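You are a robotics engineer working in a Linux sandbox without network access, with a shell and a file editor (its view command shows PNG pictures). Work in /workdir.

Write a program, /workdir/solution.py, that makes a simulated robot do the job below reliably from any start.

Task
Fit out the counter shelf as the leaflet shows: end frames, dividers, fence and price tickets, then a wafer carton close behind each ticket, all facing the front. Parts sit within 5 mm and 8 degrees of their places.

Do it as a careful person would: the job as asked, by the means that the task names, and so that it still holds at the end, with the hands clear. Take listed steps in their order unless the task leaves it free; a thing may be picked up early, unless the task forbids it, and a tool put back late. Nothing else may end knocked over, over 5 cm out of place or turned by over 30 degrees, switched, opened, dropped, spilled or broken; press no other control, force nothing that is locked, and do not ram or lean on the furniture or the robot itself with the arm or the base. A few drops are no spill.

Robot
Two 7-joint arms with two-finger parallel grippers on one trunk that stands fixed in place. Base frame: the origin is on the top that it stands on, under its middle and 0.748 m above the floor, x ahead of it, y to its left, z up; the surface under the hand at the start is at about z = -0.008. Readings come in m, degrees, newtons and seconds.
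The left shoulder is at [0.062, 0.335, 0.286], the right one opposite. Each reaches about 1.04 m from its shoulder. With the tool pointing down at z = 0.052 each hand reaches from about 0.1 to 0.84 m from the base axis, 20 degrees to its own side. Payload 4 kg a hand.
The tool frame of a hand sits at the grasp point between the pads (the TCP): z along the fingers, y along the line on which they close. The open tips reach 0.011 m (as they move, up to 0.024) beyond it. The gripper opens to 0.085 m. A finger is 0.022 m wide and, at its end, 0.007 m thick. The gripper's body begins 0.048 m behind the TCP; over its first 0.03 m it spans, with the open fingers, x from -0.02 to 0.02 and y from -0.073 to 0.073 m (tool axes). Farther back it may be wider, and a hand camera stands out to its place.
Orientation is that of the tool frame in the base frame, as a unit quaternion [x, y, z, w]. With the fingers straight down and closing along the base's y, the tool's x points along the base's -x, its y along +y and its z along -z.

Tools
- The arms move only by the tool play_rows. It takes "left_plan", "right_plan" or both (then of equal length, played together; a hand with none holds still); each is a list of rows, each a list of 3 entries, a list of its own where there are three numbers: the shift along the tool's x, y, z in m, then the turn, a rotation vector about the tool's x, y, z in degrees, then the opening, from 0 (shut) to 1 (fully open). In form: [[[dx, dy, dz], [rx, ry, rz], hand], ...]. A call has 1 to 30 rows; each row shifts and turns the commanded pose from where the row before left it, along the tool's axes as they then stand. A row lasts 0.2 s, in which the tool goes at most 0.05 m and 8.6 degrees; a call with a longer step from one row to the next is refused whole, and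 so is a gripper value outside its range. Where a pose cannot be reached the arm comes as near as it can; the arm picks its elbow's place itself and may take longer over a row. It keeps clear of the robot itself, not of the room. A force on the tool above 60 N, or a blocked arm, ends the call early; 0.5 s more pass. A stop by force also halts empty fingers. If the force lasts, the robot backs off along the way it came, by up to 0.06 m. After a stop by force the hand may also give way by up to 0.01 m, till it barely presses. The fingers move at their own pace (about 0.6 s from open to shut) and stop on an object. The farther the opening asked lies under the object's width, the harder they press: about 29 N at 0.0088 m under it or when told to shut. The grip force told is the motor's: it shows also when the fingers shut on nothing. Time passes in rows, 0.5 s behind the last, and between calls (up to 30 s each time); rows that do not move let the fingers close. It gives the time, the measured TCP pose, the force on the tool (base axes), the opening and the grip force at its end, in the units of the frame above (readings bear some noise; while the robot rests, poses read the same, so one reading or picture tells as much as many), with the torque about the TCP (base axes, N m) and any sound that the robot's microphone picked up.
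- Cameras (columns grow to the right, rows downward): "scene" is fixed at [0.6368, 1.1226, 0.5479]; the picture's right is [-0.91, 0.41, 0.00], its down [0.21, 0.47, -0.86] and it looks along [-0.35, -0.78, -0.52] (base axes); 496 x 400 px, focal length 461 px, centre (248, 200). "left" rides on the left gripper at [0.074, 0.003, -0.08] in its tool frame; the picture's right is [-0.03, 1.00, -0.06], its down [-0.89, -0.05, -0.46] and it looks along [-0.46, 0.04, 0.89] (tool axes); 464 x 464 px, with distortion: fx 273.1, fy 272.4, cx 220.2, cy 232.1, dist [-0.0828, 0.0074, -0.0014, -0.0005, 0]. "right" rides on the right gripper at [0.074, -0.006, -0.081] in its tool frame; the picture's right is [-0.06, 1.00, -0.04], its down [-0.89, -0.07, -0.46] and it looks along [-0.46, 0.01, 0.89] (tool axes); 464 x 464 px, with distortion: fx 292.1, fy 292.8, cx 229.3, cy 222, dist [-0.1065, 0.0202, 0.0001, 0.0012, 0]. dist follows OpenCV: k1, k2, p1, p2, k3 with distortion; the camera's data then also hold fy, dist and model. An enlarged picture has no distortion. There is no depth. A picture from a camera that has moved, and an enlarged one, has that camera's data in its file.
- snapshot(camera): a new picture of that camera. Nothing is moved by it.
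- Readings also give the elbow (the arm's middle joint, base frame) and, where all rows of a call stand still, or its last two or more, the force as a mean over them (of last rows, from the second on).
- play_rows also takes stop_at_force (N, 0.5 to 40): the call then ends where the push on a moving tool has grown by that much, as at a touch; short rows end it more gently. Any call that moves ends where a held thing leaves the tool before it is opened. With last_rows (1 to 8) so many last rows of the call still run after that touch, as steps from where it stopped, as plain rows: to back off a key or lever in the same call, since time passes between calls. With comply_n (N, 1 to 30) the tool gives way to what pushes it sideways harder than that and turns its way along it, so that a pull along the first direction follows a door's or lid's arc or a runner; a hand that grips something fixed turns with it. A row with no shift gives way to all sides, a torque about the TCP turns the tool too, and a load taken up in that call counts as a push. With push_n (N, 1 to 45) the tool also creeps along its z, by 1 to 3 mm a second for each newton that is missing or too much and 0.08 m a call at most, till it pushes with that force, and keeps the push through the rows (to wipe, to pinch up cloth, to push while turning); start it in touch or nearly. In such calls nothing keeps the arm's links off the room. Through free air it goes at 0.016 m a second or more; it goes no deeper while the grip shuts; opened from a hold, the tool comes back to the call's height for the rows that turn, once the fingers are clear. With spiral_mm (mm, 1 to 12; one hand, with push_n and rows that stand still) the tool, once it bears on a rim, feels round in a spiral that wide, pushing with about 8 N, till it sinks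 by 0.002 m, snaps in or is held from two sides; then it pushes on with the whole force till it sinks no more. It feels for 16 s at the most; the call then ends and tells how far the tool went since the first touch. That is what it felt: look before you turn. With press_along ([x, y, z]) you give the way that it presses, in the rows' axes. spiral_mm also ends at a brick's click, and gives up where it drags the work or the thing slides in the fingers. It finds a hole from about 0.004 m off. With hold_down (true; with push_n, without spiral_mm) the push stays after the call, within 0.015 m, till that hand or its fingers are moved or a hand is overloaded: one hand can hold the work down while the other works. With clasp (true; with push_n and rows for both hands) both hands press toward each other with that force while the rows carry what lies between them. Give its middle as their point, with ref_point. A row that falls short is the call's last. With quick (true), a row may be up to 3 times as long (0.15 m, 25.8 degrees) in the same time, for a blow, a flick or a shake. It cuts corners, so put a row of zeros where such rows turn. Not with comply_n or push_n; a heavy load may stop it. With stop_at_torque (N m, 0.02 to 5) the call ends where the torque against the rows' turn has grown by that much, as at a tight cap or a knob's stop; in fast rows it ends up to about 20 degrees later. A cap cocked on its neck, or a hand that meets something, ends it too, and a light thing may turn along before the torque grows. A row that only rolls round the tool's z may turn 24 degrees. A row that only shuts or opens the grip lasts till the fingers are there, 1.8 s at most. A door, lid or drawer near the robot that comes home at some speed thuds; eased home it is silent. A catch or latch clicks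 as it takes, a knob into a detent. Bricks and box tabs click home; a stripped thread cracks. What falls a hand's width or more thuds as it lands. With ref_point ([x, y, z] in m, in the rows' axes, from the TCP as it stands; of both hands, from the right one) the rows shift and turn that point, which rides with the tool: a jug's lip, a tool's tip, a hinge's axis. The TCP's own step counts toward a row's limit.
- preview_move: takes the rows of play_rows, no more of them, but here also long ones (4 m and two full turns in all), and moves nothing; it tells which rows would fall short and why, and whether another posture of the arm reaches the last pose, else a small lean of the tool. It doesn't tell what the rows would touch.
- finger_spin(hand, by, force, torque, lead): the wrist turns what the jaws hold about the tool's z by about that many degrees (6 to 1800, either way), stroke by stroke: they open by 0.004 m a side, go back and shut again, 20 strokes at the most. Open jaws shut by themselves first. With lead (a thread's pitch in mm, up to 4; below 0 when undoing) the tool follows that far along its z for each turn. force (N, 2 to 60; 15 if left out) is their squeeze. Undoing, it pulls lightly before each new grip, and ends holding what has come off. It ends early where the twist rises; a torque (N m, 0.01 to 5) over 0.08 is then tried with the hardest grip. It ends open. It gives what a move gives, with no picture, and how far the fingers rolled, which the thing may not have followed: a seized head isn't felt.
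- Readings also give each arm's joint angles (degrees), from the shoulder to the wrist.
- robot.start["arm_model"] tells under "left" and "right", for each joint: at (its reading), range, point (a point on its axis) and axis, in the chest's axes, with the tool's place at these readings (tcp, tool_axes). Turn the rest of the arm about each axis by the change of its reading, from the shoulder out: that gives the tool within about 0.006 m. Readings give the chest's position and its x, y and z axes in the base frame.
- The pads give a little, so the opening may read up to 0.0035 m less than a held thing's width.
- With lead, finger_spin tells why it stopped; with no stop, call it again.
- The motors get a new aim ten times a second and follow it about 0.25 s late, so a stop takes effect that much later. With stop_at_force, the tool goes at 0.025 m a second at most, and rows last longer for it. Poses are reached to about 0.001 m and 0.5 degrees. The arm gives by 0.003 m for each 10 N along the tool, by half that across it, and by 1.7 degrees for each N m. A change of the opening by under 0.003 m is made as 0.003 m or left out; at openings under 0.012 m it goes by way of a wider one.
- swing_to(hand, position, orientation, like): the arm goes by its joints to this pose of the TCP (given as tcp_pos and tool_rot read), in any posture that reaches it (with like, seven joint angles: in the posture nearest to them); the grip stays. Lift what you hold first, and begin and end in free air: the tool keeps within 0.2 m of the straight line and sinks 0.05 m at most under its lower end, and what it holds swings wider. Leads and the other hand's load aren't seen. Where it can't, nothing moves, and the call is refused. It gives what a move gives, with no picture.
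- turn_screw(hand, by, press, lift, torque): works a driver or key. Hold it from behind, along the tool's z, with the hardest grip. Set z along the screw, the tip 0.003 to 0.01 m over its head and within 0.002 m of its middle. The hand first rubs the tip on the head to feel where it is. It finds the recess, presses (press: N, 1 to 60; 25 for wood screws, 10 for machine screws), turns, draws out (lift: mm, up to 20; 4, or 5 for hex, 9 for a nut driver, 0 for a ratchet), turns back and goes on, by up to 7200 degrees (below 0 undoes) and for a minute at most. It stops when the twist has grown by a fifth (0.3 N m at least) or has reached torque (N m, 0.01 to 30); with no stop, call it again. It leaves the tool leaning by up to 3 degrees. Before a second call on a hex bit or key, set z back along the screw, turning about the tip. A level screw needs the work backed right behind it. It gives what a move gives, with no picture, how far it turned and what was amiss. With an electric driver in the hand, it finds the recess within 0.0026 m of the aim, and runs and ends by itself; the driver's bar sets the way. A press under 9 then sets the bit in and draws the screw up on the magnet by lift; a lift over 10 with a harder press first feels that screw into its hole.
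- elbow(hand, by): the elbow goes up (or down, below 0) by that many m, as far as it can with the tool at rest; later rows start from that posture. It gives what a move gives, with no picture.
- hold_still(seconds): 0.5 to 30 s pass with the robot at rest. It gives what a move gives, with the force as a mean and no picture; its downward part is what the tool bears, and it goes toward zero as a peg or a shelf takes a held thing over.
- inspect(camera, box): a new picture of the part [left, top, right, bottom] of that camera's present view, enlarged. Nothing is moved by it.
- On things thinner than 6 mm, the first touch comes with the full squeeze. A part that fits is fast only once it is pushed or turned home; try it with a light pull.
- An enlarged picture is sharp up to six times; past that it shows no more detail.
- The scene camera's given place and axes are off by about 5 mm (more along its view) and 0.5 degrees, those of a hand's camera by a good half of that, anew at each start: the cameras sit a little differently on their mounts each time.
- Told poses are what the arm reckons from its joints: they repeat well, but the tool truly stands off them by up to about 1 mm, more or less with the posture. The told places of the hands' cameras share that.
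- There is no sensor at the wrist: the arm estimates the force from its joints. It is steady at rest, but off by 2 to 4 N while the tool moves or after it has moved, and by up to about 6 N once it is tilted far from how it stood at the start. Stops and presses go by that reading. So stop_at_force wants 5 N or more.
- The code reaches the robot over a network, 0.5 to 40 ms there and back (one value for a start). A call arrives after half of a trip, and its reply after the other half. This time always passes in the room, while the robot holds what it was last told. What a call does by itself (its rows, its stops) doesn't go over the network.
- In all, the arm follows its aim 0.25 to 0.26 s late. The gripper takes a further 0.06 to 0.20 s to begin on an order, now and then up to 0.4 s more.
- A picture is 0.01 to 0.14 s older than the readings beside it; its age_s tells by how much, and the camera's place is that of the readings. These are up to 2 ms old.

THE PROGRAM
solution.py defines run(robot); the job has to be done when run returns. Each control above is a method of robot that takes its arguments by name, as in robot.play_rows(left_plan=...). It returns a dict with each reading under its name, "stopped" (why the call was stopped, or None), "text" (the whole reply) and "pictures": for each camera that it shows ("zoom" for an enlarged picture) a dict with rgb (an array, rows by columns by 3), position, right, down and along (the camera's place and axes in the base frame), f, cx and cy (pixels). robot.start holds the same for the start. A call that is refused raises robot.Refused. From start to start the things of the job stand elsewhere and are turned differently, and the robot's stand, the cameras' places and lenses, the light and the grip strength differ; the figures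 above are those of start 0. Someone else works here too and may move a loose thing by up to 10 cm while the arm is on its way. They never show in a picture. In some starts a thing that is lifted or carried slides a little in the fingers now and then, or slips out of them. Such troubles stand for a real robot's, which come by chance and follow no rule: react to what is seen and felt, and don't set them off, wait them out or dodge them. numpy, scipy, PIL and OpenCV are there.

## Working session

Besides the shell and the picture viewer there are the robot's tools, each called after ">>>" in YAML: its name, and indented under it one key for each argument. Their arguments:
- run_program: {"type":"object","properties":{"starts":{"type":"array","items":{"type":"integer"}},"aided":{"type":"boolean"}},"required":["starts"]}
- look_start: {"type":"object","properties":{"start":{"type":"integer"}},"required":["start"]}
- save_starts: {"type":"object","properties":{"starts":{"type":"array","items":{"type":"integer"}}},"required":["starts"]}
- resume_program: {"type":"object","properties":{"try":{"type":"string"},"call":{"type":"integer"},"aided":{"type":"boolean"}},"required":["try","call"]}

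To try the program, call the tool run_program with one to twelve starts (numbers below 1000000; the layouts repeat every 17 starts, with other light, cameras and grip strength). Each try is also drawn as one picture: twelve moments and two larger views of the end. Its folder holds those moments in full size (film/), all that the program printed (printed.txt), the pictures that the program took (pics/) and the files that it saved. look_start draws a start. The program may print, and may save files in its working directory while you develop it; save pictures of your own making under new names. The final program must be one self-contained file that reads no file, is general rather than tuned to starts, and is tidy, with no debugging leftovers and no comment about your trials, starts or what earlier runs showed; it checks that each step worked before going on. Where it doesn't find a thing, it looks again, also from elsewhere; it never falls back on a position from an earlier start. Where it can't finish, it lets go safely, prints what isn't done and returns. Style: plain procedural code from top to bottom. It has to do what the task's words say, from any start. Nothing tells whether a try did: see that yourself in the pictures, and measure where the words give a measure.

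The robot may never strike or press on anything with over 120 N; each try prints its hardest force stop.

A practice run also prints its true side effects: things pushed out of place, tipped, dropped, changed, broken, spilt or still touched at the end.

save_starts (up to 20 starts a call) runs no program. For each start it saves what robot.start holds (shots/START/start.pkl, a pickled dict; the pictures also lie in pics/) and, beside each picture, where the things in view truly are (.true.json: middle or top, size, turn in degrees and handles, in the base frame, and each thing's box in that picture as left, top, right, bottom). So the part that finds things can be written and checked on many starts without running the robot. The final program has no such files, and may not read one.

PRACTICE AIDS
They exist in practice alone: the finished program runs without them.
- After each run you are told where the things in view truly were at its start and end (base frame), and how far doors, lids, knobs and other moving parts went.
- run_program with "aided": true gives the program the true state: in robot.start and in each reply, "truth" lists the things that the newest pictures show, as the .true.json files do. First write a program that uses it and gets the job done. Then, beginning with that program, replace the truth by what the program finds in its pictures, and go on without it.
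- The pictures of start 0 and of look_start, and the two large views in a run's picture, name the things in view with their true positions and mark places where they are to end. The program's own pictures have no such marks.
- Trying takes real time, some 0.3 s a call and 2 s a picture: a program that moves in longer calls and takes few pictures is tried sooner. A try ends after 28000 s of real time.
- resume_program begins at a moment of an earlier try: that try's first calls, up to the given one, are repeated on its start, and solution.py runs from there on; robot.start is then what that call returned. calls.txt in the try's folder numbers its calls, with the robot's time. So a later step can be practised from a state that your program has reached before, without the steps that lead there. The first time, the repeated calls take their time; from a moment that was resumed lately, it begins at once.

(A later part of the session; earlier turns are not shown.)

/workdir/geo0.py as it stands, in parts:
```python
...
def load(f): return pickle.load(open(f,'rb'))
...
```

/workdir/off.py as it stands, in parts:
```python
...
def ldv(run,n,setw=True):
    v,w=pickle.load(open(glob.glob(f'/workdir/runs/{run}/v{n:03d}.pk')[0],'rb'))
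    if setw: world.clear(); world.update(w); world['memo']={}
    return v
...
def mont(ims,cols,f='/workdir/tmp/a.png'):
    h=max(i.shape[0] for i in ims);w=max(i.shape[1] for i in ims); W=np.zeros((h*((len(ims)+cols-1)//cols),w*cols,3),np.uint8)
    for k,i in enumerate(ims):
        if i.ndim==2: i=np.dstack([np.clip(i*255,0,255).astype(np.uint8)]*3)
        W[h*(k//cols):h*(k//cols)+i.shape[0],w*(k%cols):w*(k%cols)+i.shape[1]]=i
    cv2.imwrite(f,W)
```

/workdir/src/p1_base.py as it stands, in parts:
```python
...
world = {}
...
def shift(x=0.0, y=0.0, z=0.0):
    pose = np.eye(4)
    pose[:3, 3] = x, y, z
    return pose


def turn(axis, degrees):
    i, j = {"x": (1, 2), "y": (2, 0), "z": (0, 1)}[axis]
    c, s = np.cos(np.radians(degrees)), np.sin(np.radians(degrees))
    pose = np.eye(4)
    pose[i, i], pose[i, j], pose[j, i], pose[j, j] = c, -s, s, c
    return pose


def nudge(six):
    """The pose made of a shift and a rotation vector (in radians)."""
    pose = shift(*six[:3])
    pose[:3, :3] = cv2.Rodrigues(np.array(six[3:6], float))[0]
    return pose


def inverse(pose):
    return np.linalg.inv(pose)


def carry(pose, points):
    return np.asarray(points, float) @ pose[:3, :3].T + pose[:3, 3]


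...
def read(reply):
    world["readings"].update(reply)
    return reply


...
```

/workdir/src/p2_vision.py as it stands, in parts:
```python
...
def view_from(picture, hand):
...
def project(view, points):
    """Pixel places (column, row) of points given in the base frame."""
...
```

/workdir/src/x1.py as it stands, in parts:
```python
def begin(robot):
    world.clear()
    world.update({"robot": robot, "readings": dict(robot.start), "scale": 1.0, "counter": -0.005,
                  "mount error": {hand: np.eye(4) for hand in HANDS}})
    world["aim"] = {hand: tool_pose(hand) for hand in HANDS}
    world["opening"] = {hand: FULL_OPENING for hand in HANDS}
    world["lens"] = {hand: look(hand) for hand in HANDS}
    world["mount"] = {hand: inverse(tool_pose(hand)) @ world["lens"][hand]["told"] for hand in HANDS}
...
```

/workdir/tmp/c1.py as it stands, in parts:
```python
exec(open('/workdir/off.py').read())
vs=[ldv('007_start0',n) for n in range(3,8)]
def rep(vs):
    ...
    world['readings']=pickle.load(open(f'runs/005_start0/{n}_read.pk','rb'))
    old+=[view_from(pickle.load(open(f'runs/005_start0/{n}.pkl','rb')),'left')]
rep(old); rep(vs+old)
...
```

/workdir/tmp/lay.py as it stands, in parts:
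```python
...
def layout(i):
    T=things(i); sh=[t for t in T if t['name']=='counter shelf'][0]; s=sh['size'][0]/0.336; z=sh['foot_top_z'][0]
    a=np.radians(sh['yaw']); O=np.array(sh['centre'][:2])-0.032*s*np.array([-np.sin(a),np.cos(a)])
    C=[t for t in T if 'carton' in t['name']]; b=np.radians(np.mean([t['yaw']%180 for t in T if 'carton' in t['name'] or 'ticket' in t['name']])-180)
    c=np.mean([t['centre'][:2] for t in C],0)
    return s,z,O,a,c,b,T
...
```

>>> run_program:
  starts: [1,4,5,8,10,11,12,16]

```text
start 1: the program ran to its end; ended at 64 s after 48 calls; force stops 0; side effects: none; picture: runs/008_start1/film.png
truly, at the start (base frame, m): counter shelf middle [0.35, 0.327, 0.082], turned -131.0 degrees; wire fence middle [0.589, 0.629, 0.035], turned -36.0 degrees; tall end frame middle [0.631, 0.466, 0.058], turned -126.0 degrees; tall end frame middle [0.58, 0.504, 0.058], turned -126.0 degrees; low wire divider middle [0.525, 0.544, 0.037], turned -126.0 degrees; low wire divider middle [0.474, 0.582, 0.037], turned -126.0 degrees; low wire divider middle [0.422, 0.62, 0.037], turned -126.0 degrees; red price ticket middle [0.084, 0.228, 0.031], turned 50.0 degrees; raspberry wafer carton middle [0.165, 0.034, 0.071], turned -130.0 degrees; yellow price ticket middle [0.059, 0.124, 0.031], turned 50.0 degrees; honey wafer carton middle [0.112, 0.079, 0.071], turned -130.0 degrees; green price ticket middle [0.121, 0.197, 0.031], turned 50.0 degrees; pandan wafer carton middle [0.174, 0.152, 0.071], turned 50.0 degrees; purple price ticket middle [0.022, 0.155, 0.031], turned 50.0 degrees; taro wafer carton middle [0.227, 0.107, 0.071], turned 50.0 degrees; drilled block middle [0.542, 0.565, 0.009], turned -126.0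 degrees
truly, at the end (base frame, m): counter shelf middle [0.35, 0.327, 0.082], turned -131.0 degrees; wire fence middle [0.589, 0.629, 0.035], turned -36.0 degrees; tall end frame middle [0.631, 0.466, 0.058], turned -126.0 degrees; tall end frame middle [0.58, 0.504, 0.058], turned -126.0 degrees; low wire divider middle [0.525, 0.544, 0.037], turned -126.0 degrees; low wire divider middle [0.474, 0.582, 0.037], turned -126.0 degrees; low wire divider middle [0.422, 0.62, 0.037], turned -126.0 degrees; red price ticket middle [0.084, 0.228, 0.031], turned 50.0 degrees; raspberry wafer carton middle [0.165, 0.034, 0.071], turned -130.0 degrees; yellow price ticket middle [0.059, 0.124, 0.031], turned 50.0 degrees; honey wafer carton middle [0.112, 0.079, 0.071], turned -130.0 degrees; green price ticket middle [0.121, 0.197, 0.031], turned 50.0 degrees; pandan wafer carton middle [0.174, 0.152, 0.071], turned 50.0 degrees; purple price ticket middle [0.022, 0.155, 0.031], turned 50.0 degrees; taro wafer carton middle [0.227, 0.107, 0.071], turned 50.0 degrees; delivery insert middle [0.131, 0.126, 0.01], turned -130.0 degrees

start 4: the program crashed; ended at 39 s after 31 calls; force stops 0; side effects: none; picture: runs/008_start4/film.png
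truly, at the start (base frame, m): counter shelf middle [0.397, 0.38, 0.072], turned -153.0 degrees; wire fence middle [0.661, 0.638, 0.029], turned -62.0 degrees; tall end frame middle [0.632, 0.485, 0.05], turned -152.0 degrees; tall end frame middle [0.604, 0.537, 0.05], turned -152.0 degrees; low wire divider middle [0.574, 0.593, 0.03], turned -152.0 degrees; low wire divider middle [0.546, 0.645, 0.03], turned -152.0 degrees; low wire divider middle [0.518, 0.697, 0.03], turned -152.0 degrees; red price ticket middle [0.072, 0.228, 0.024], turned 42.0 degrees; raspberry wafer carton middle [0.144, 0.147, 0.061], turned 42.0 degrees; yellow price ticket middle [0.102, 0.195, 0.024], turned 42.0 degrees; honey wafer carton middle [0.254, 0.158, 0.061], turned 42.0 degrees; green price ticket middle [0.139, 0.287, 0.024], turned 42.0 degrees; pandan wafer carton middle [0.187, 0.099, 0.061], turned 42.0 degrees; purple price ticket middle [0.168, 0.254, 0.024], turned 42.0 degrees; taro wafer carton middle [0.211, 0.206, 0.061], turned 40.0 degrees; counter shelf leaflet middle [0.592, 0.098, 0.128], turned -133.0 degrees
truly, at the end (base frame, m): counter shelf middle [0.397, 0.38, 0.072], turned -153.0 degrees; wire fence middle [0.661, 0.638, 0.029], turned -62.0 degrees; tall end frame middle [0.632, 0.485, 0.05], turned -152.0 degrees; tall end frame middle [0.604, 0.537, 0.05], turned -152.0 degrees; low wire divider middle [0.574, 0.593, 0.03], turned -152.0 degrees; low wire divider middle [0.546, 0.645, 0.03], turned -152.0 degrees; low wire divider middle [0.518, 0.697, 0.03], turned -152.0 degrees; red price ticket middle [0.072, 0.228, 0.024], turned 42.0 degrees; raspberry wafer carton middle [0.144, 0.147, 0.061], turned 42.0 degrees; yellow price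 ticket middle [0.102, 0.195, 0.024], turned 42.0 degrees; honey wafer carton middle [0.254, 0.158, 0.061], turned 42.0 degrees; green price ticket middle [0.139, 0.287, 0.024], turned 42.0 degrees; pandan wafer carton middle [0.187, 0.099, 0.061], turned 42.0 degrees; purple price ticket middle [0.168, 0.254, 0.024], turned 42.0 degrees; taro wafer carton middle [0.211, 0.206, 0.061], turned 40.0 degrees; delivery insert middle [0.168, 0.188, 0.005], turned -138.0 degrees
Traceback (most recent call last):
  File "solution.py", line 473, in run
    vs=[lf('right',viewpoint(mid,0.33,yaw+a,t),S[[2,3,4,7,8,9,11]]) for a,t in((-10,25),(270,0),(170,-15),(90,10))]
        ~~^^^^^^^^^^^^^^^^^^^^^^^^^^^^^^^^^^^^^^^^^^^^^^^^^^^^^^^^^
  File "solution.py", line 463, in lf
    v=look_from(h,p,pts); log(h,world['readings'][h+'_joint angles'],world['readings'][h+'_elbow']); return v
  File "solution.py", line 284, in look_from
    move(hand, pose)
    ~~~~^^^^^^^^^^^^
  File "solution.py", line 227, in move
    raise Trouble(f"the {hand} hand did not arrive ({why})")
<run_path>.Trouble: the right hand did not arrive (out of reach)

start 5: the program ran to its end; ended at 64 s after 48 calls; force stops 0; side effects: none; picture: runs/008_start5/film.png
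truly, at the start (base frame, m): counter shelf middle [0.372, 0.354, 0.076], turned -131.0 degrees; wire fence middle [0.601, 0.67, 0.03], turned -30.0 degrees; tall end frame middle [0.661, 0.514, 0.053], turned -120.0 degrees; tall end frame middle [0.605, 0.546, 0.053], turned -120.0 degrees; low wire divider middle [0.547, 0.58, 0.032], turned -120.0 degrees; low wire divider middle [0.492, 0.612, 0.032], turned -120.0 degrees; low wire divider middle [0.436, 0.644, 0.032], turned -120.0 degrees; red price ticket middle [0.076, 0.159, 0.025], turned 48.0 degrees; raspberry wafer carton middle [0.243, 0.139, 0.065], turned 48.0 degrees; yellow price ticket middle [0.04, 0.19, 0.025], turned -131.0 degrees; honey wafer carton middle [0.18, 0.067, 0.065], turned 49.0 degrees; green price ticket middle [0.139, 0.231, 0.025], turned -131.0 degrees; pandan wafer carton middle [0.191, 0.185, 0.065], turned 49.0 degrees; purple price ticket middle [0.103, 0.262, 0.025], turned -131.0 degrees; taro wafer carton middle [0.128, 0.113, 0.065], turned 49.0 degrees; drilled block middle [0.561, 0.602, 0.004], turned -120.0 degrees
truly, at the end (base frame, m): counter shelf middle [0.372, 0.354, 0.076], turned -131.0 degrees; wire fence middle [0.601, 0.67, 0.03], turned -30.0 degrees; tall end frame middle [0.661, 0.514, 0.053], turned -120.0 degrees; tall end frame middle [0.605, 0.546, 0.053], turned -120.0 degrees; low wire divider middle [0.547, 0.58, 0.032], turned -120.0 degrees; low wire divider middle [0.492, 0.612, 0.032], turned -120.0 degrees; low wire divider middle [0.436, 0.644, 0.032], turned -120.0 degrees; red price ticket middle [0.076, 0.159, 0.025], turned 48.0 degrees; raspberry wafer carton middle [0.243, 0.139, 0.065], turned 48.0 degrees; yellow price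 ticket middle [0.04, 0.19, 0.025], turned -131.0 degrees; honey wafer carton middle [0.18, 0.067, 0.065], turned 49.0 degrees; green price ticket middle [0.139, 0.231, 0.025], turned -131.0 degrees; pandan wafer carton middle [0.191, 0.185, 0.065], turned 49.0 degrees; purple price ticket middle [0.103, 0.262, 0.025], turned -131.0 degrees; taro wafer carton middle [0.128, 0.113, 0.065], turned 49.0 degrees; delivery insert middle [0.147, 0.159, 0.005], turned -131.0 degrees

start 8: the program ran to its end; ended at 64 s after 48 calls; force stops 0; side effects: none; picture: runs/008_start8/film.png
truly, at the start (base frame, m): counter shelf middle [0.366, 0.354, 0.071], turned -138.0 degrees; wire fence middle [0.672, 0.557, 0.028], turned -53.0 degrees; tall end frame middle [0.666, 0.401, 0.049], turned -143.0 degrees; tall end frame middle [0.63, 0.448, 0.049], turned -143.0 degrees; low wire divider middle [0.593, 0.496, 0.029], turned -143.0 degrees; low wire divider middle [0.558, 0.542, 0.029], turned -143.0 degrees; low wire divider middle [0.522, 0.59, 0.029], turned -143.0 degrees; raspberry wafer carton middle [0.138, 0.125, 0.06], turned 41.0 degrees; honey wafer carton middle [0.18, 0.077, 0.06], turned -139.0 degrees; pandan wafer carton middle [0.204, 0.183, 0.06], turned -139.0 degrees; taro wafer carton middle [0.246, 0.135, 0.06], turned 41.0 degrees; drilled block middle [0.612, 0.512, 0.004], turned -143.0 degrees; delivery insert middle [0.161, 0.165, 0.005], turned -139.0 degrees; counter shelf leaflet middle [0.712, 0.13, 0.128], turned -147.0 degrees
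truly, at the end (base frame, m): counter shelf middle [0.366, 0.354, 0.071], turned -138.0 degrees; wire fence middle [0.672, 0.557, 0.028], turned -53.0 degrees; tall end frame middle [0.666, 0.401, 0.049], turned -143.0 degrees; tall end frame middle [0.63, 0.448, 0.049], turned -143.0 degrees; low wire divider middle [0.593, 0.496, 0.029], turned -143.0 degrees; low wire divider middle [0.558, 0.542, 0.029], turned -143.0 degrees; low wire divider middle [0.522, 0.59, 0.029], turned -143.0 degrees; red price ticket middle [0.162, 0.231, 0.023], turned 41.0 degrees; raspberry wafer carton middle [0.138, 0.125, 0.06], turned 41.0 degrees; yellow price ticket middle [0.133, 0.265, 0.023], turned 41.0 degrees; honey wafer carton middle [0.18, 0.077, 0.06], turned -139.0 degrees; green price ticket middle [0.095, 0.173, 0.023], turned 41.0 degrees; pandan wafer carton middle [0.204, 0.183, 0.06], turned -139.0 degrees; purple price ticket middle [0.066, 0.206, 0.023], turned 41.0 degrees; taro wafer carton middle [0.246, 0.135, 0.06], turned 41.0 degrees; delivery insert middle [0.161, 0.165, 0.005], turned -139.0 degrees

start 10: the program ran to its end; ended at 62 s after 48 calls; force stops 0; side effects: none; picture: runs/008_start10/film.png
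truly, at the start (base frame, m): counter shelf middle [0.369, 0.299, 0.066], turned -132.0 degrees; wire fence middle [0.604, 0.561, 0.023], turned -42.0 degrees; tall end frame middle [0.63, 0.409, 0.044], turned -132.0 degrees; tall end frame middle [0.586, 0.448, 0.044], turned -132.0 degrees; low wire divider middle [0.539, 0.489, 0.025], turned -132.0 degrees; low wire divider middle [0.495, 0.528, 0.025], turned -132.0 degrees; low wire divider middle [0.451, 0.568, 0.025], turned -132.0 degrees; raspberry wafer carton middle [0.134, 0.065, 0.055], turned 39.0 degrees; yellow price ticket middle [0.124, 0.22, 0.019], turned -141.0 degrees; honey wafer carton middle [0.203, 0.12, 0.055], turned 39.0 degrees; pandan wafer carton middle [0.094, 0.115, 0.055], turned -141.0 degrees; taro wafer carton middle [0.163, 0.17, 0.055], turned -141.0 degrees; counter shelf leaflet middle [0.51, 0.004, 0.123], turned -153.0 degrees; drilled block middle [0.556, 0.507, -0.001], turned -132.0 degrees; delivery insert middle [0.12, 0.154, 0.0], turned -141.0 degrees
truly, at the end (base frame, m): counter shelf middle [0.369, 0.299, 0.066], turned -132.0 degrees; wire fence middle [0.604, 0.561, 0.023], turned -42.0 degrees; tall end frame middle [0.63, 0.409, 0.044], turned -132.0 degrees; tall end frame middle [0.586, 0.448, 0.044], turned -132.0 degrees; low wire divider middle [0.539, 0.489, 0.025], turned -132.0 degrees; low wire divider middle [0.495, 0.528, 0.025], turned -132.0 degrees; low wire divider middle [0.451, 0.568, 0.025], turned -132.0 degrees; red price ticket middle [0.027, 0.199, 0.019], turned 39.0 degrees; raspberry wafer carton middle [0.134, 0.065, 0.055], turned 39.0 degrees; yellow price ticket middle [0.124, 0.22, 0.019], turned -141.0 degrees;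 honey wafer carton middle [0.203, 0.12, 0.055], turned 39.0 degrees; green price ticket middle [0.096, 0.254, 0.019], turned -142.0 degrees; pandan wafer carton middle [0.094, 0.115, 0.055], turned -141.0 degrees; purple price ticket middle [0.055, 0.165, 0.019], turned -141.0 degrees; taro wafer carton middle [0.163, 0.17, 0.055], turned -141.0 degrees; delivery insert middle [0.12, 0.154, 0.0], turned -141.0 degrees

start 11: the program ran to its end; ended at 62 s after 48 calls; force stops 0; side effects: none; picture: runs/008_start11/film.png
truly, at the start (base frame, m): counter shelf middle [0.313, 0.338, 0.066], turned -123.0 degrees; wire fence middle [0.503, 0.63, 0.026], turned -36.0 degrees; tall end frame middle [0.542, 0.488, 0.046], turned -126.0 degrees; tall end frame middle [0.496, 0.521, 0.046], turned -126.0 degrees; low wire divider middle [0.448, 0.555, 0.027], turned -126.0 degrees; low wire divider middle [0.402, 0.588, 0.027], turned -126.0 degrees; low wire divider middle [0.357, 0.621, 0.027], turned -126.0 degrees; raspberry wafer carton middle [0.194, 0.105, 0.056], turned 52.0 degrees; yellow price ticket middle [0.098, 0.18, 0.021], turned 52.0 degrees; honey wafer carton middle [0.142, 0.039, 0.056], turned 52.0 degrees; pandan wafer carton middle [0.146, 0.143, 0.056], turned 52.0 degrees; taro wafer carton middle [0.094, 0.076, 0.056], turned 52.0 degrees; counter shelf leaflet middle [0.518, 0.051, 0.127], turned -114.0 degrees; drilled block middle [0.463, 0.574, 0.003], turned -126.0 degrees; delivery insert middle [0.109, 0.118, 0.004], turned -128.0 degrees
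truly, at the end (base frame, m): counter shelf middle [0.313, 0.338, 0.066], turned -123.0 degrees; wire fence middle [0.503, 0.63, 0.026], turned -36.0 degrees; tall end frame middle [0.542, 0.488, 0.046], turned -126.0 degrees; tall end frame middle [0.496, 0.521, 0.046], turned -126.0 degrees; low wire divider middle [0.448, 0.555, 0.027], turned -126.0 degrees; low wire divider middle [0.402, 0.588, 0.027], turned -126.0 degrees; low wire divider middle [0.357, 0.621, 0.027], turned -126.0 degrees; red price ticket middle [0.065, 0.206, 0.021], turned 52.0 degrees; raspberry wafer carton middle [0.194, 0.105, 0.056], turned 52.0 degrees; yellow price ticket middle [0.098, 0.18, 0.021], turned 52.0 degrees; honey wafer carton middle [0.142, 0.039, 0.056], turned 52.0 degrees; green price ticket middle [0.013, 0.14, 0.021], turned -128.0 degrees; pandan wafer carton middle [0.146, 0.143, 0.056], turned 52.0 degrees; purple price ticket middle [0.046, 0.114, 0.021], turned 52.0 degrees; taro wafer carton middle [0.094, 0.076, 0.056], turned 52.0 degrees; delivery insert middle [0.109, 0.118, 0.004], turned -128.0 degrees

start 12: the program ran to its end; ended at 62 s after 48 calls; force stops 0; side effects: none; picture: runs/008_start12/film.png
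truly, at the start (base frame, m): counter shelf middle [0.374, 0.317, 0.063], turned -144.0 degrees; wire fence middle [0.66, 0.546, 0.022], turned -53.0 degrees; tall end frame middle [0.655, 0.397, 0.042], turned -143.0 degrees; tall end frame middle [0.621, 0.443, 0.042], turned -143.0 degrees; low wire divider middle [0.584, 0.491, 0.023], turned -143.0 degrees; low wire divider middle [0.55, 0.536, 0.023], turned -143.0 degrees; low wire divider middle [0.516, 0.582, 0.023], turned -143.0 degrees; red price ticket middle [0.064, 0.161, 0.017], turned 38.0 degrees; raspberry wafer carton middle [0.14, 0.064, 0.053], turned 38.0 degrees; yellow price ticket middle [0.131, 0.214, 0.017], turned -142.0 degrees; honey wafer carton middle [0.169, 0.166, 0.053], turned 38.0 degrees; green price ticket middle [0.105, 0.247, 0.017], turned 38.0 degrees; pandan wafer carton middle [0.102, 0.113, 0.053], turned -142.0 degrees; purple price ticket middle [0.038, 0.194, 0.017], turned -142.0 degrees; taro wafer carton middle [0.207, 0.117, 0.053], turned -142.0 degrees; drilled block middle [0.604, 0.504, -0.001], turned -143.0 degrees
truly, at the end (base frame, m): counter shelf middle [0.374, 0.317, 0.063], turned -144.0 degrees; wire fence middle [0.66, 0.546, 0.022], turned -53.0 degrees; tall end frame middle [0.655, 0.397, 0.042], turned -143.0 degrees; tall end frame middle [0.621, 0.443, 0.042], turned -143.0 degrees; low wire divider middle [0.584, 0.491, 0.023], turned -143.0 degrees; low wire divider middle [0.55, 0.536, 0.023], turned -143.0 degrees; low wire divider middle [0.516, 0.582, 0.023], turned -143.0 degrees; red price ticket middle [0.064, 0.161, 0.017], turned 38.0 degrees; raspberry wafer carton middle [0.14, 0.064, 0.053], turned 38.0 degrees; yellow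 price ticket middle [0.131, 0.214, 0.017], turned -142.0 degrees; honey wafer carton middle [0.169, 0.166, 0.053], turned 38.0 degrees; green price ticket middle [0.105, 0.247, 0.017], turned 38.0 degrees; pandan wafer carton middle [0.102, 0.113, 0.053], turned -142.0 degrees; purple price ticket middle [0.038, 0.194, 0.017], turned -142.0 degrees; taro wafer carton middle [0.207, 0.117, 0.053], turned -142.0 degrees; delivery insert middle [0.127, 0.15, -0.001], turned -142.0 degrees

start 16: the program ran to its end; ended at 61 s after 48 calls; force stops 0; side effects: none; picture: runs/008_start16/film.png
truly, at the start (base frame, m): counter shelf middle [0.296, 0.336, 0.077], turned -136.0 degrees; wire fence middle [0.596, 0.578, 0.033], turned -39.0 degrees; tall end frame middle [0.63, 0.421, 0.055], turned -129.0 degrees; tall end frame middle [0.582, 0.46, 0.055], turned -129.0 degrees; low wire divider middle [0.532, 0.501, 0.034], turned -129.0 degrees; low wire divider middle [0.484, 0.539, 0.034], turned -129.0 degrees; low wire divider middle [0.437, 0.578, 0.034], turned -129.0 degrees; red price ticket middle [0.061, 0.211, 0.028], turned 48.0 degrees; raspberry wafer carton middle [0.084, 0.068, 0.066], turned 49.0 degrees; yellow price ticket middle [0.096, 0.181, 0.028], turned -132.0 degrees; honey wafer carton middle [0.145, 0.137, 0.066], turned 47.0 degrees; pandan wafer carton middle [0.134, 0.024, 0.066], turned -132.0 degrees; purple price ticket middle [0.035, 0.112, 0.028], turned -132.0 degrees; taro wafer carton middle [0.195, 0.093, 0.066], turned 48.0 degrees; counter shelf leaflet middle [0.583, 0.092, 0.131], turned -132.0 degrees; drilled block middle [0.549, 0.52, 0.008], turned -129.0 degrees
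truly, at the end (base frame, m): counter shelf middle [0.296, 0.336, 0.077], turned -136.0 degrees; wire fence middle [0.596, 0.578, 0.033], turned -39.0 degrees; tall end frame middle [0.63, 0.421, 0.055], turned -129.0 degrees; tall end frame middle [0.582, 0.46, 0.055], turned -129.0 degrees; low wire divider middle [0.532, 0.501, 0.034], turned -129.0 degrees; low wire divider middle [0.484, 0.539, 0.034], turned -129.0 degrees; low wire divider middle [0.437, 0.578, 0.034], turned -129.0 degrees; red price ticket middle [0.061, 0.211, 0.028], turned 48.0 degrees; raspberry wafer carton middle [0.084, 0.068, 0.066], turned 49.0 degrees; yellow price ticket middle [0.096, 0.181, 0.028], turned -132.0 degrees; honey wafer carton middle [0.145, 0.137, 0.066], turned 47.0 degrees; green price ticket middle [0.001, 0.143, 0.028], turned 48.0 degrees; pandan wafer carton middle [0.134, 0.024, 0.066], turned -132.0 degrees; purple price ticket middle [0.035, 0.112, 0.028], turned -132.0 degrees; taro wafer carton middle [0.195, 0.093, 0.066], turned 48.0 degrees; delivery insert middle [0.103, 0.113, 0.009], turned -132.0 degrees
```

```bash
cd /workdir; grep -h "cal\|real" runs/008_*/log.txt | cut -c1-170
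```

```text
[ 21.5 v7] cal 0.029590441577762555 [ 0.3245  0.3498 -0.0011] -131.4319816857116 1.0670382623595696 [-1.7228 -0.3237 -2.0923] [-0.1109 -0.0129  0.2534]
[ 49.8 v13] cal 0.018417452050386852 [ 0.0365  0.3253 -0.0669] -131.41385748709754 1.0670382542046626 [ 1.2213  0.1018 -2.6906] [-0.0582  0.0323 -0.1816]
[ 63.5 v16] real 53.337236642837524
[ 20.3 v7] cal 0.04078734687472202 [ 0.3453  0.3202 -0.0105] -131.86683188409694 0.9804907744701242 [-0.3936 -0.6299  1.0025] [-0.1533 -0.2203  0.1644]
[ 49.4 v13] cal 0.019671450848956645 [ 0.3548 -0.3975  0.3396] -131.76650632989254 0.980490778213383 [0.4223 1.4089 0.3852] [ 0.1416 -0.0124  0.2051]
[ 61.8 v16] real 51.694539308547974
[ 19.6 v7] cal 0.029131904434208187 [ 0.2874  0.3535 -0.007 ] -122.81754789891771 0.9329399670946046 [0.0615 0.4619 1.6345] [ 0.0535  0.2557 -0.1479]
[ 49.4 v13] cal 0.023005824002432344 [0.4261 0.5337 0.9257] -122.82901650786815 0.9329399748938154 [-0.8249 -2.8662  0.6248] [-0.0448  0.1434 -0.0812]
[ 61.9 v16] real 49.97128486633301
[ 21.8 v7] cal 0.03515956766956721 [ 0.3564  0.3419 -0.0117] -144.33276859720357 0.9568885089172409 [ 1.2775 -2.2947  1.1971] [-0.1159 -0.379  -0.1462]
[ 50.1 v13] cal 0.016807715194441436 [ 0.0903  0.8251 -0.0167] -144.10424633605663 0.9568884847138381 [  2.4959   0.8526 -11.619 ] [-0.0174 -0.0977  0.2542]
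[ 62.4 v16] real 52.27128076553345
[ 19.6 v7] cal 0.034415613956708536 [ 0.2737  0.3589 -0.0016] -135.58977588197067 1.0111525360651334 [-1.7958 -3.5562 -0.6104] [-0.124  -0.2064 -0.0533]
[ 48.6 v13] cal 0.030005499965433724 [-0.6693 -0.5326 -0.1635] -135.60969633818254 1.0111525361049467 [-0.214  -4.366  -1.2718] [-0.2323 -0.0585 -0.0013]
[ 60.9 v16] real 51.59362483024597
[ 21.4 v7] cal 0.039528555052758436 [ 0.3812  0.4081 -0.006 ] -152.9638628979708 0.9891861041082785 [-0.2921 -2.8393  0.6505] [-0.1558 -0.0284 -0.5185]
[ 21.5 v7] cal 0.04641970211006427 [ 0.3452  0.3775 -0.005 ] -131.73889040494913 1.0666290564154994 [-0.3269 -2.9211 -0.6421] [ 0.0491  0.1943 -0.0837]
[ 51.3 v13] cal 0.012536529636884215 [ 2.1904 -0.6485 -0.3841] -131.58819575293316 1.066629056067868 [-1.0327  1.7678  1.5738] [-0.2744 -0.0853 -0.0566]
[ 63.8 v16] real 54.85015392303467
[ 22.1 v7] cal 0.03793878531921348 [ 0.3453  0.3781 -0.0065] -138.06463092071917 0.991959601993033 [ 0.0796 -3.6205  2.5798] [-0.0104  0.0401  0.1223]
[ 50.8 v13] cal 0.024165970939256397 [-0.2886  0.1548  0.1206] -137.90946503868636 0.9919595983282002 [-2.3768  3.3891 -0.7919] [-0.1938  0.3602  0.1664]
[ 64.2 v16] real 54.36156988143921
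```

```bash
cd /workdir; cat > tmp/m3.py <<'E'
exec(open('/workdir/off.py').read()); sys.path.insert(0,'tmp')
from lay import *
A=[]
for i in range(17):
    s,z,O,a,c,b,T=layout(i); B=[t for t in T if 'block' in t['name']]
    if not B: continue
    B=B[0]; F=shift(*B['centre'][:2],z)@turn('z',B['yaw'])
    A.append([carry(inverse(F),t['centre'])/s*1000 for t in T if 'wire' in t['name'] or 'frame' in t['name']])
print(np.mean(A,0),np.std(A,0))
def rect(v,F,x0,x1,z1,k=5):
    X,Z=np.meshgrid(np.arange(x0,x1,1/k),np.arange(z1,0,-1/k)); uv=project(v,carry(F,np.stack([X,0*X,Z],-1)*0.001*0.965)).astype(np.float32)
    im=cv2.remap(v['rgb'][:,:,::-1].copy(),uv[...,0],uv[...,1],cv2.INTER_CUBIC); im=np.clip(im*1.6,0,255).astype(np.uint8)
    for z in range(0,z1,10): cv2.line(im,(0,(z1-z)*k),(25,(z1-z)*k),(0,255,255)); cv2.putText(im,str(z),(0,(z1-z)*k-2),0,0.4,(0,0,255))
    for x in range(x0,x1,10): cv2.line(im,((x-x0)*k,0),((x-x0)*k,10),(0,255,255))
    return im
ldv('007_start0',16); world['mount error']['left']=nudge([0.0001,-0.0009,-0.0037,*np.radians([0.08,-0.07,0.1])])
def old(n):
    world['readings']=pickle.load(open(f'runs/005_start0/{n[:2]}_read.pk','rb')); return view_from(pickle.load(open(f'runs/005_start0/{n}.pkl','rb')),'left')
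P=lambda x,y,a:shift(x,y,-0.004)@turn('z',a)
mont([rect(old('b0_z0'),P(.570,.453,-130),-60,60,110),rect(old('b2_z0'),P(.391,.605,-130),-60,60,110),rect(old('b1_z0'),P(.542,.602,-40),-160,-40,110),rect(old('b1_z0'),P(.542,.602,-40),-60,60,110)],2)
E
python3 tmp/m3.py
```

```text
[[ -73.9547    0.0813   33.4435]
 [  24.9506  122.6047   54.9194]
 [  25.0487   62.43     54.9194]
 [  25.1812   -0.7968   34.9557]
 [  25.3235  -60.7908   34.9557]
 [  25.1933 -120.9166   34.9557]] [[0.8023 0.4043 0.4283]
 [0.741  0.3353 0.365 ]
 [0.5961 0.3591 0.365 ]
 [0.4004 0.7398 0.427 ]
 [0.6285 1.1502 0.427 ]
 [0.5158 0.8732 0.427 ]]
```

View /workdir/tmp/a.png

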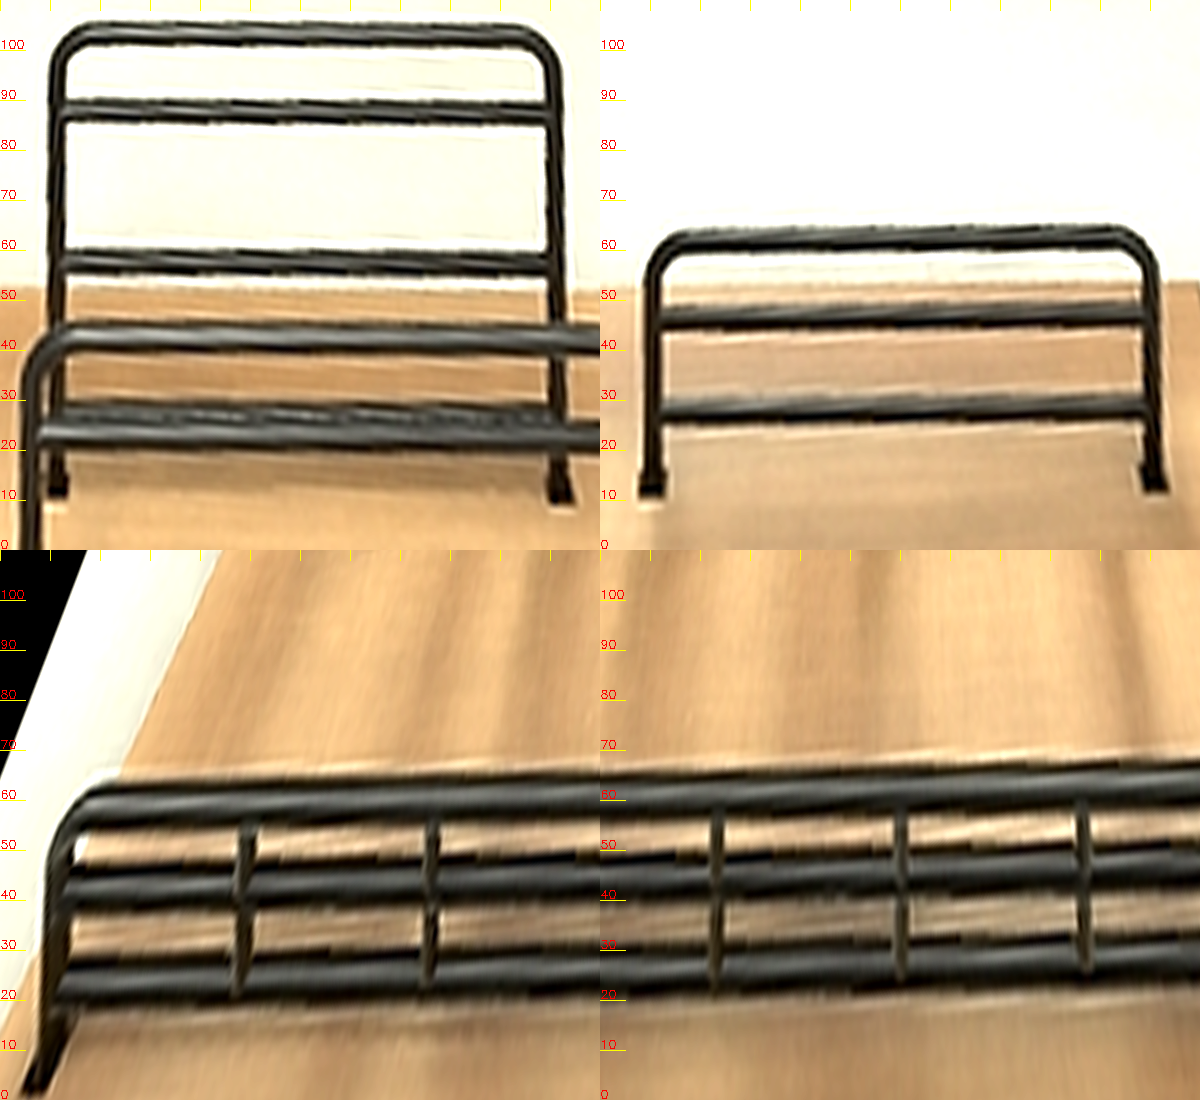

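```bash
cd /workdir; ls; ls src runs tmp; cat src/p1_base.py
```

```text
geo0.py
lib0.py
mont.py
off.py
pics
runs
shots
solution.py
src
start0
tmp
runs:
002_start0
003_start0
004_start0
005_start0
006_start0
007_start0
007_start7
008_start1
008_start10
008_start11
008_start12
008_start16
008_start4
008_start5
008_start8

src:
dev.py
p1_base.py
p2_vision.py
x1.py

tmp:
a.png
b.png
ba.pk
ba.py
c1.py
lay.py
m1.py
m2.py
m3.py
scenes0.png
scenes1.png
tab.py
"""Fit out the counter shelf in the leaflet's order: end frames, dividers, tickets, fence, cartons.

Lengths are in metres and angles in degrees. A pose is a 4 x 4 matrix in the base frame. The frame
of a part has its origin under the middle of its foot, x along it, -y to its front and z up.
"""
import itertools

import cv2
import numpy as np
from scipy.ndimage import gaussian_filter1d, map_coordinates, maximum_filter
from scipy.optimize import least_squares, linear_sum_assignment
from scipy.spatial.transform import Rotation

# The kit at its nominal size; the true size is measured on the shelf. The shelf's origin lies on
# the counter under its middle front socket.
COLOURS = ("red", "yellow", "green", "purple")  # left to right, as on the leaflet
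LANES = (-0.117, -0.039, 0.039, 0.117)
RAILS = (-0.156, -0.078, 0.0, 0.078, 0.156)
SOCKETS = np.array([(x, y, 0.05) for y in (0.0, 0.1) for x in RAILS]
                   + [(-0.148, -0.024, 0.05), (0.148, -0.024, 0.05)])
RIM_INNER, RIM_OUTER = 0.0044, 0.0068
SIZE = {"end frame": (0.104, 0.004, 0.102), "divider": (0.104, 0.004, 0.062),
        "fence": (0.3, 0.004, 0.059), "ticket": (0.06, 0.003, 0.05), "carton": (0.06, 0.03, 0.125)}
BARS = {"end frame": (0.024, 0.0493, 0.0747), "divider": (0.024, 0.042), "fence": (0.024, 0.0405)}
SUPPLY_FLOOR, SUPPLY_TOP = 0.004, 0.02

# The robot.
HANDS = ("left", "right")
SHOULDER = {"left": np.array([0.06, 0.33, 0.286]), "right": np.array([0.06, -0.33, 0.286])}
WRIST_BEHIND_TCP = 0.3095
FULL_OPENING = 0.085

world = {}


class Trouble(Exception):
    """A step did not work out."""


# ---------------------------------------------------------------- geometry

def shift(x=0.0, y=0.0, z=0.0):
    pose = np.eye(4)
    pose[:3, 3] = x, y, z
    return pose


def turn(axis, degrees):
    i, j = {"x": (1, 2), "y": (2, 0), "z": (0, 1)}[axis]
    c, s = np.cos(np.radians(degrees)), np.sin(np.radians(degrees))
    pose = np.eye(4)
    pose[i, i], pose[i, j], pose[j, i], pose[j, j] = c, -s, s, c
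    return pose


def nudge(six):
    """The pose made of a shift and a rotation vector (in radians)."""
    pose = shift(*six[:3])
    pose[:3, :3] = cv2.Rodrigues(np.array(six[3:6], float))[0]
    return pose


def inverse(pose):
    return np.linalg.inv(pose)


def carry(pose, points):
    return np.asarray(points, float) @ pose[:3, :3].T + pose[:3, 3]


def rotation_vector(pose):
    return np.degrees(Rotation.from_matrix(pose[:3, :3]).as_rotvec())


def yaw_of(pose):
    return np.degrees(np.arctan2(pose[1, 0], pose[0, 0]))


def wrapped(degrees):
    return (degrees + 180) % 360 - 180


def length(vectors):
    return np.linalg.norm(vectors, axis=-1)


def unit(vectors):
    return vectors / np.maximum(length(vectors), 1e-12)[..., None]


def scaled(x=0.0, y=0.0, z=0.0):
    """A shift given in the kit's nominal measures."""
    return shift(*world["scale"] * np.array([x, y, z]))


def size_of(kind):
    return world["scale"] * np.array(SIZE[kind])


def corners(size, floor=0.0):
    """The corners of a box that stands on its frame's origin, from the height floor up."""
    return np.array([(x * size[0], y * size[1], z)
                     for z in (floor, size[2]) for x in (-0.5, 0.5) for y in (-0.5, 0.5)])


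def hand_pose(x, y, z, heading, tilt=0.0, lean=0.0):
    """Fingers down, the camera's side toward heading; tilt leans the wrist to that side."""
    return shift(x, y, z) @ turn("z", heading) @ turn("x", 180 + lean) @ turn("y", -tilt)


def hand_numbers(pose):
    """The arguments of hand_pose that give this pose."""
    heading = np.arctan2(pose[0, 1], -pose[1, 1])
    tilt = np.arctan2(-pose[2, 0], -pose[2, 2])
    return np.r_[pose[:3, 3], np.degrees([heading, tilt, np.arcsin(-pose[2, 1])])]


def tip_reach(opening):
    """How far the finger tips stand beyond the TCP at this opening."""
    return np.sqrt(0.0572 ** 2 - (opening / 2 - 0.005) ** 2) - 0.033


def hand_prisms(opening):
    """The hand as convex prisms in the tool frame, each given by its two end faces."""
    pad, tip = opening / 2, tip_reach(opening)
    knuckle_y = np.interp(opening, (0, 0.0425), (0.0625, 0.069))
    knuckle_z = np.interp(opening, (0, FULL_OPENING), (-0.066, -0.088))
    finger = [(pad, tip), (pad + 0.007, tip), (pad + 0.012, tip - 0.009),
              (pad + 0.013, tip - 0.038), (pad, tip - 0.038)]
    link = [(pad, tip - 0.038), (pad + 0.015, tip - 0.038), (0.02, -0.08), (0.006, -0.08)]
    knuckle = [(pad + 0.013, tip - 0.038), (pad + 0.029, tip - 0.043), (knuckle_y, knuckle_z + 0.003),
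               (knuckle_y, knuckle_z - 0.007), (0.035, -0.094), (0.02, -0.08)]
    prisms = [np.array([[(x, side * y, z) for y, z in outline] for x in (-half, half)])
              for outline, half in ((finger, 0.011), (link, 0.0195), (knuckle, 0.0135))
              for side in (-1, 1)]
    for x0, x1, y, z0, z1 in ((-0.016, 0.016, 0.042, -0.048, -0.095), (-0.053, -0.03, 0.018, -0.08, -0.12),
                              (0.064, 0.098, 0.02, -0.076, -0.115), (0.03, 0.08, 0.046, -0.138, -0.168)):
        prisms.append(np.array([[(x, -y, z0), (x, y, z0), (x, y, z1), (x, -y, z1)] for x in (x0, x1)]))
    around = np.linspace(0, 2 * np.pi, 12, endpoint=False)
    prisms.append(np.array([[(0.039 * np.cos(a), 0.039 * np.sin(a), z) for a in around]
                            for z in (-0.095, -0.35)]))
    return prisms


# ---------------------------------------------------------------- moving

def read(reply):
    world["readings"].update(reply)
    return reply


def tool_pose(hand):
    pose = shift(*world["readings"][hand + "_tcp_pos"])
    pose[:3, :3] = Rotation.from_quat(world["readings"][hand + "_tool_rot"]).as_matrix()
    return pose


def grip_width(hand):
    return world["readings"][hand + "_grip_width"]


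def force_on(hand):
    return np.array(world["readings"][hand + "_contact_force"])


def rest(seconds=0.5):
    read(world["robot"].hold_still(seconds=seconds))


def bearing(hand, numbers):
    """The direction from the shoulder to the wrist, seen from above."""
    offset = carry(hand_pose(*numbers), (0, 0, -WRIST_BEHIND_TCP / 2)) - SHOULDER[hand]
    return np.degrees(np.arctan2(offset[1], offset[0]))


def steps_through(hand, poses, step=0.04, swing=7.5):
    """Poses a row apart from the present aim on, turning the way that the last joint allows."""
    here = hand_numbers(world["aim"][hand])
    twist = world["readings"][hand + "_joint angles"][6] * (1 if hand == "right" else -1)
    twist += wrapped(here[3] - bearing(hand, here) - twist)
    steps = []
    for pose in poses:
        there = hand_numbers(pose)
        sweep = wrapped(bearing(hand, there) - bearing(hand, here))
        change = wrapped(there[3] - here[3])
        if abs(change) > 25 and abs(twist + change - sweep) > 180:
            change -= 360 * np.sign(twist + change - sweep)
        twist += change - sweep
        there[3] = here[3] + change
        count = int(np.ceil(max(length(there[:3] - here[:3]) / step,
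                                length(there[3:] - here[3:]) / swing, 1)))
        steps += [hand_pose(*numbers) for numbers in np.linspace(here, there, count + 1)[1:]]
        here = there
    return steps


def rows_for(hand, steps):
    moves = [inverse(a) @ b for a, b in zip([world["aim"][hand]] + steps, steps)]
    opening = float(np.clip(world["opening"][hand] / FULL_OPENING, 0, 1))
    return [[m[:3, 3].tolist(), rotation_vector(m).tolist(), opening] for m in moves]


def in_reach(hand, poses):
    rows = rows_for(hand, steps_through(hand, poses, step=1.0, swing=50))
    return "fall short" not in world["robot"].preview_move(**{hand + "_plan": rows})["text"]


def play(hand, poses, step=0.04, **options):
    """Lead the hand through the poses. Returns None, or why it did not get there."""
    steps = steps_through(hand, poses, step)
    for first in range(0, len(steps), 30):
        batch = steps[first:first + 30]
        reply = read(world["robot"].play_rows(**{hand + "_plan": rows_for(hand, batch)}, **options))
        miss = inverse(batch[-1]) @ tool_pose(hand)
        short = "out of reach" in reply["text"] and (length(miss[:3, 3]) > 0.002
                                                     or length(rotation_vector(miss)) > 1)
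        if reply["stopped"] or short:
            world["aim"][hand] = tool_pose(hand)
            return reply["stopped"] or "out of reach"
        world["aim"][hand] = batch[-1]
    return None


def move(hand, *poses, step=0.04):
    why = play(hand, poses, step)
    if why:
        raise Trouble(f"the {hand} hand did not arrive ({why})")


def set_opening(hand, opening):
    world["opening"][hand] = opening
    move(hand, world["aim"][hand], world["aim"][hand])
```

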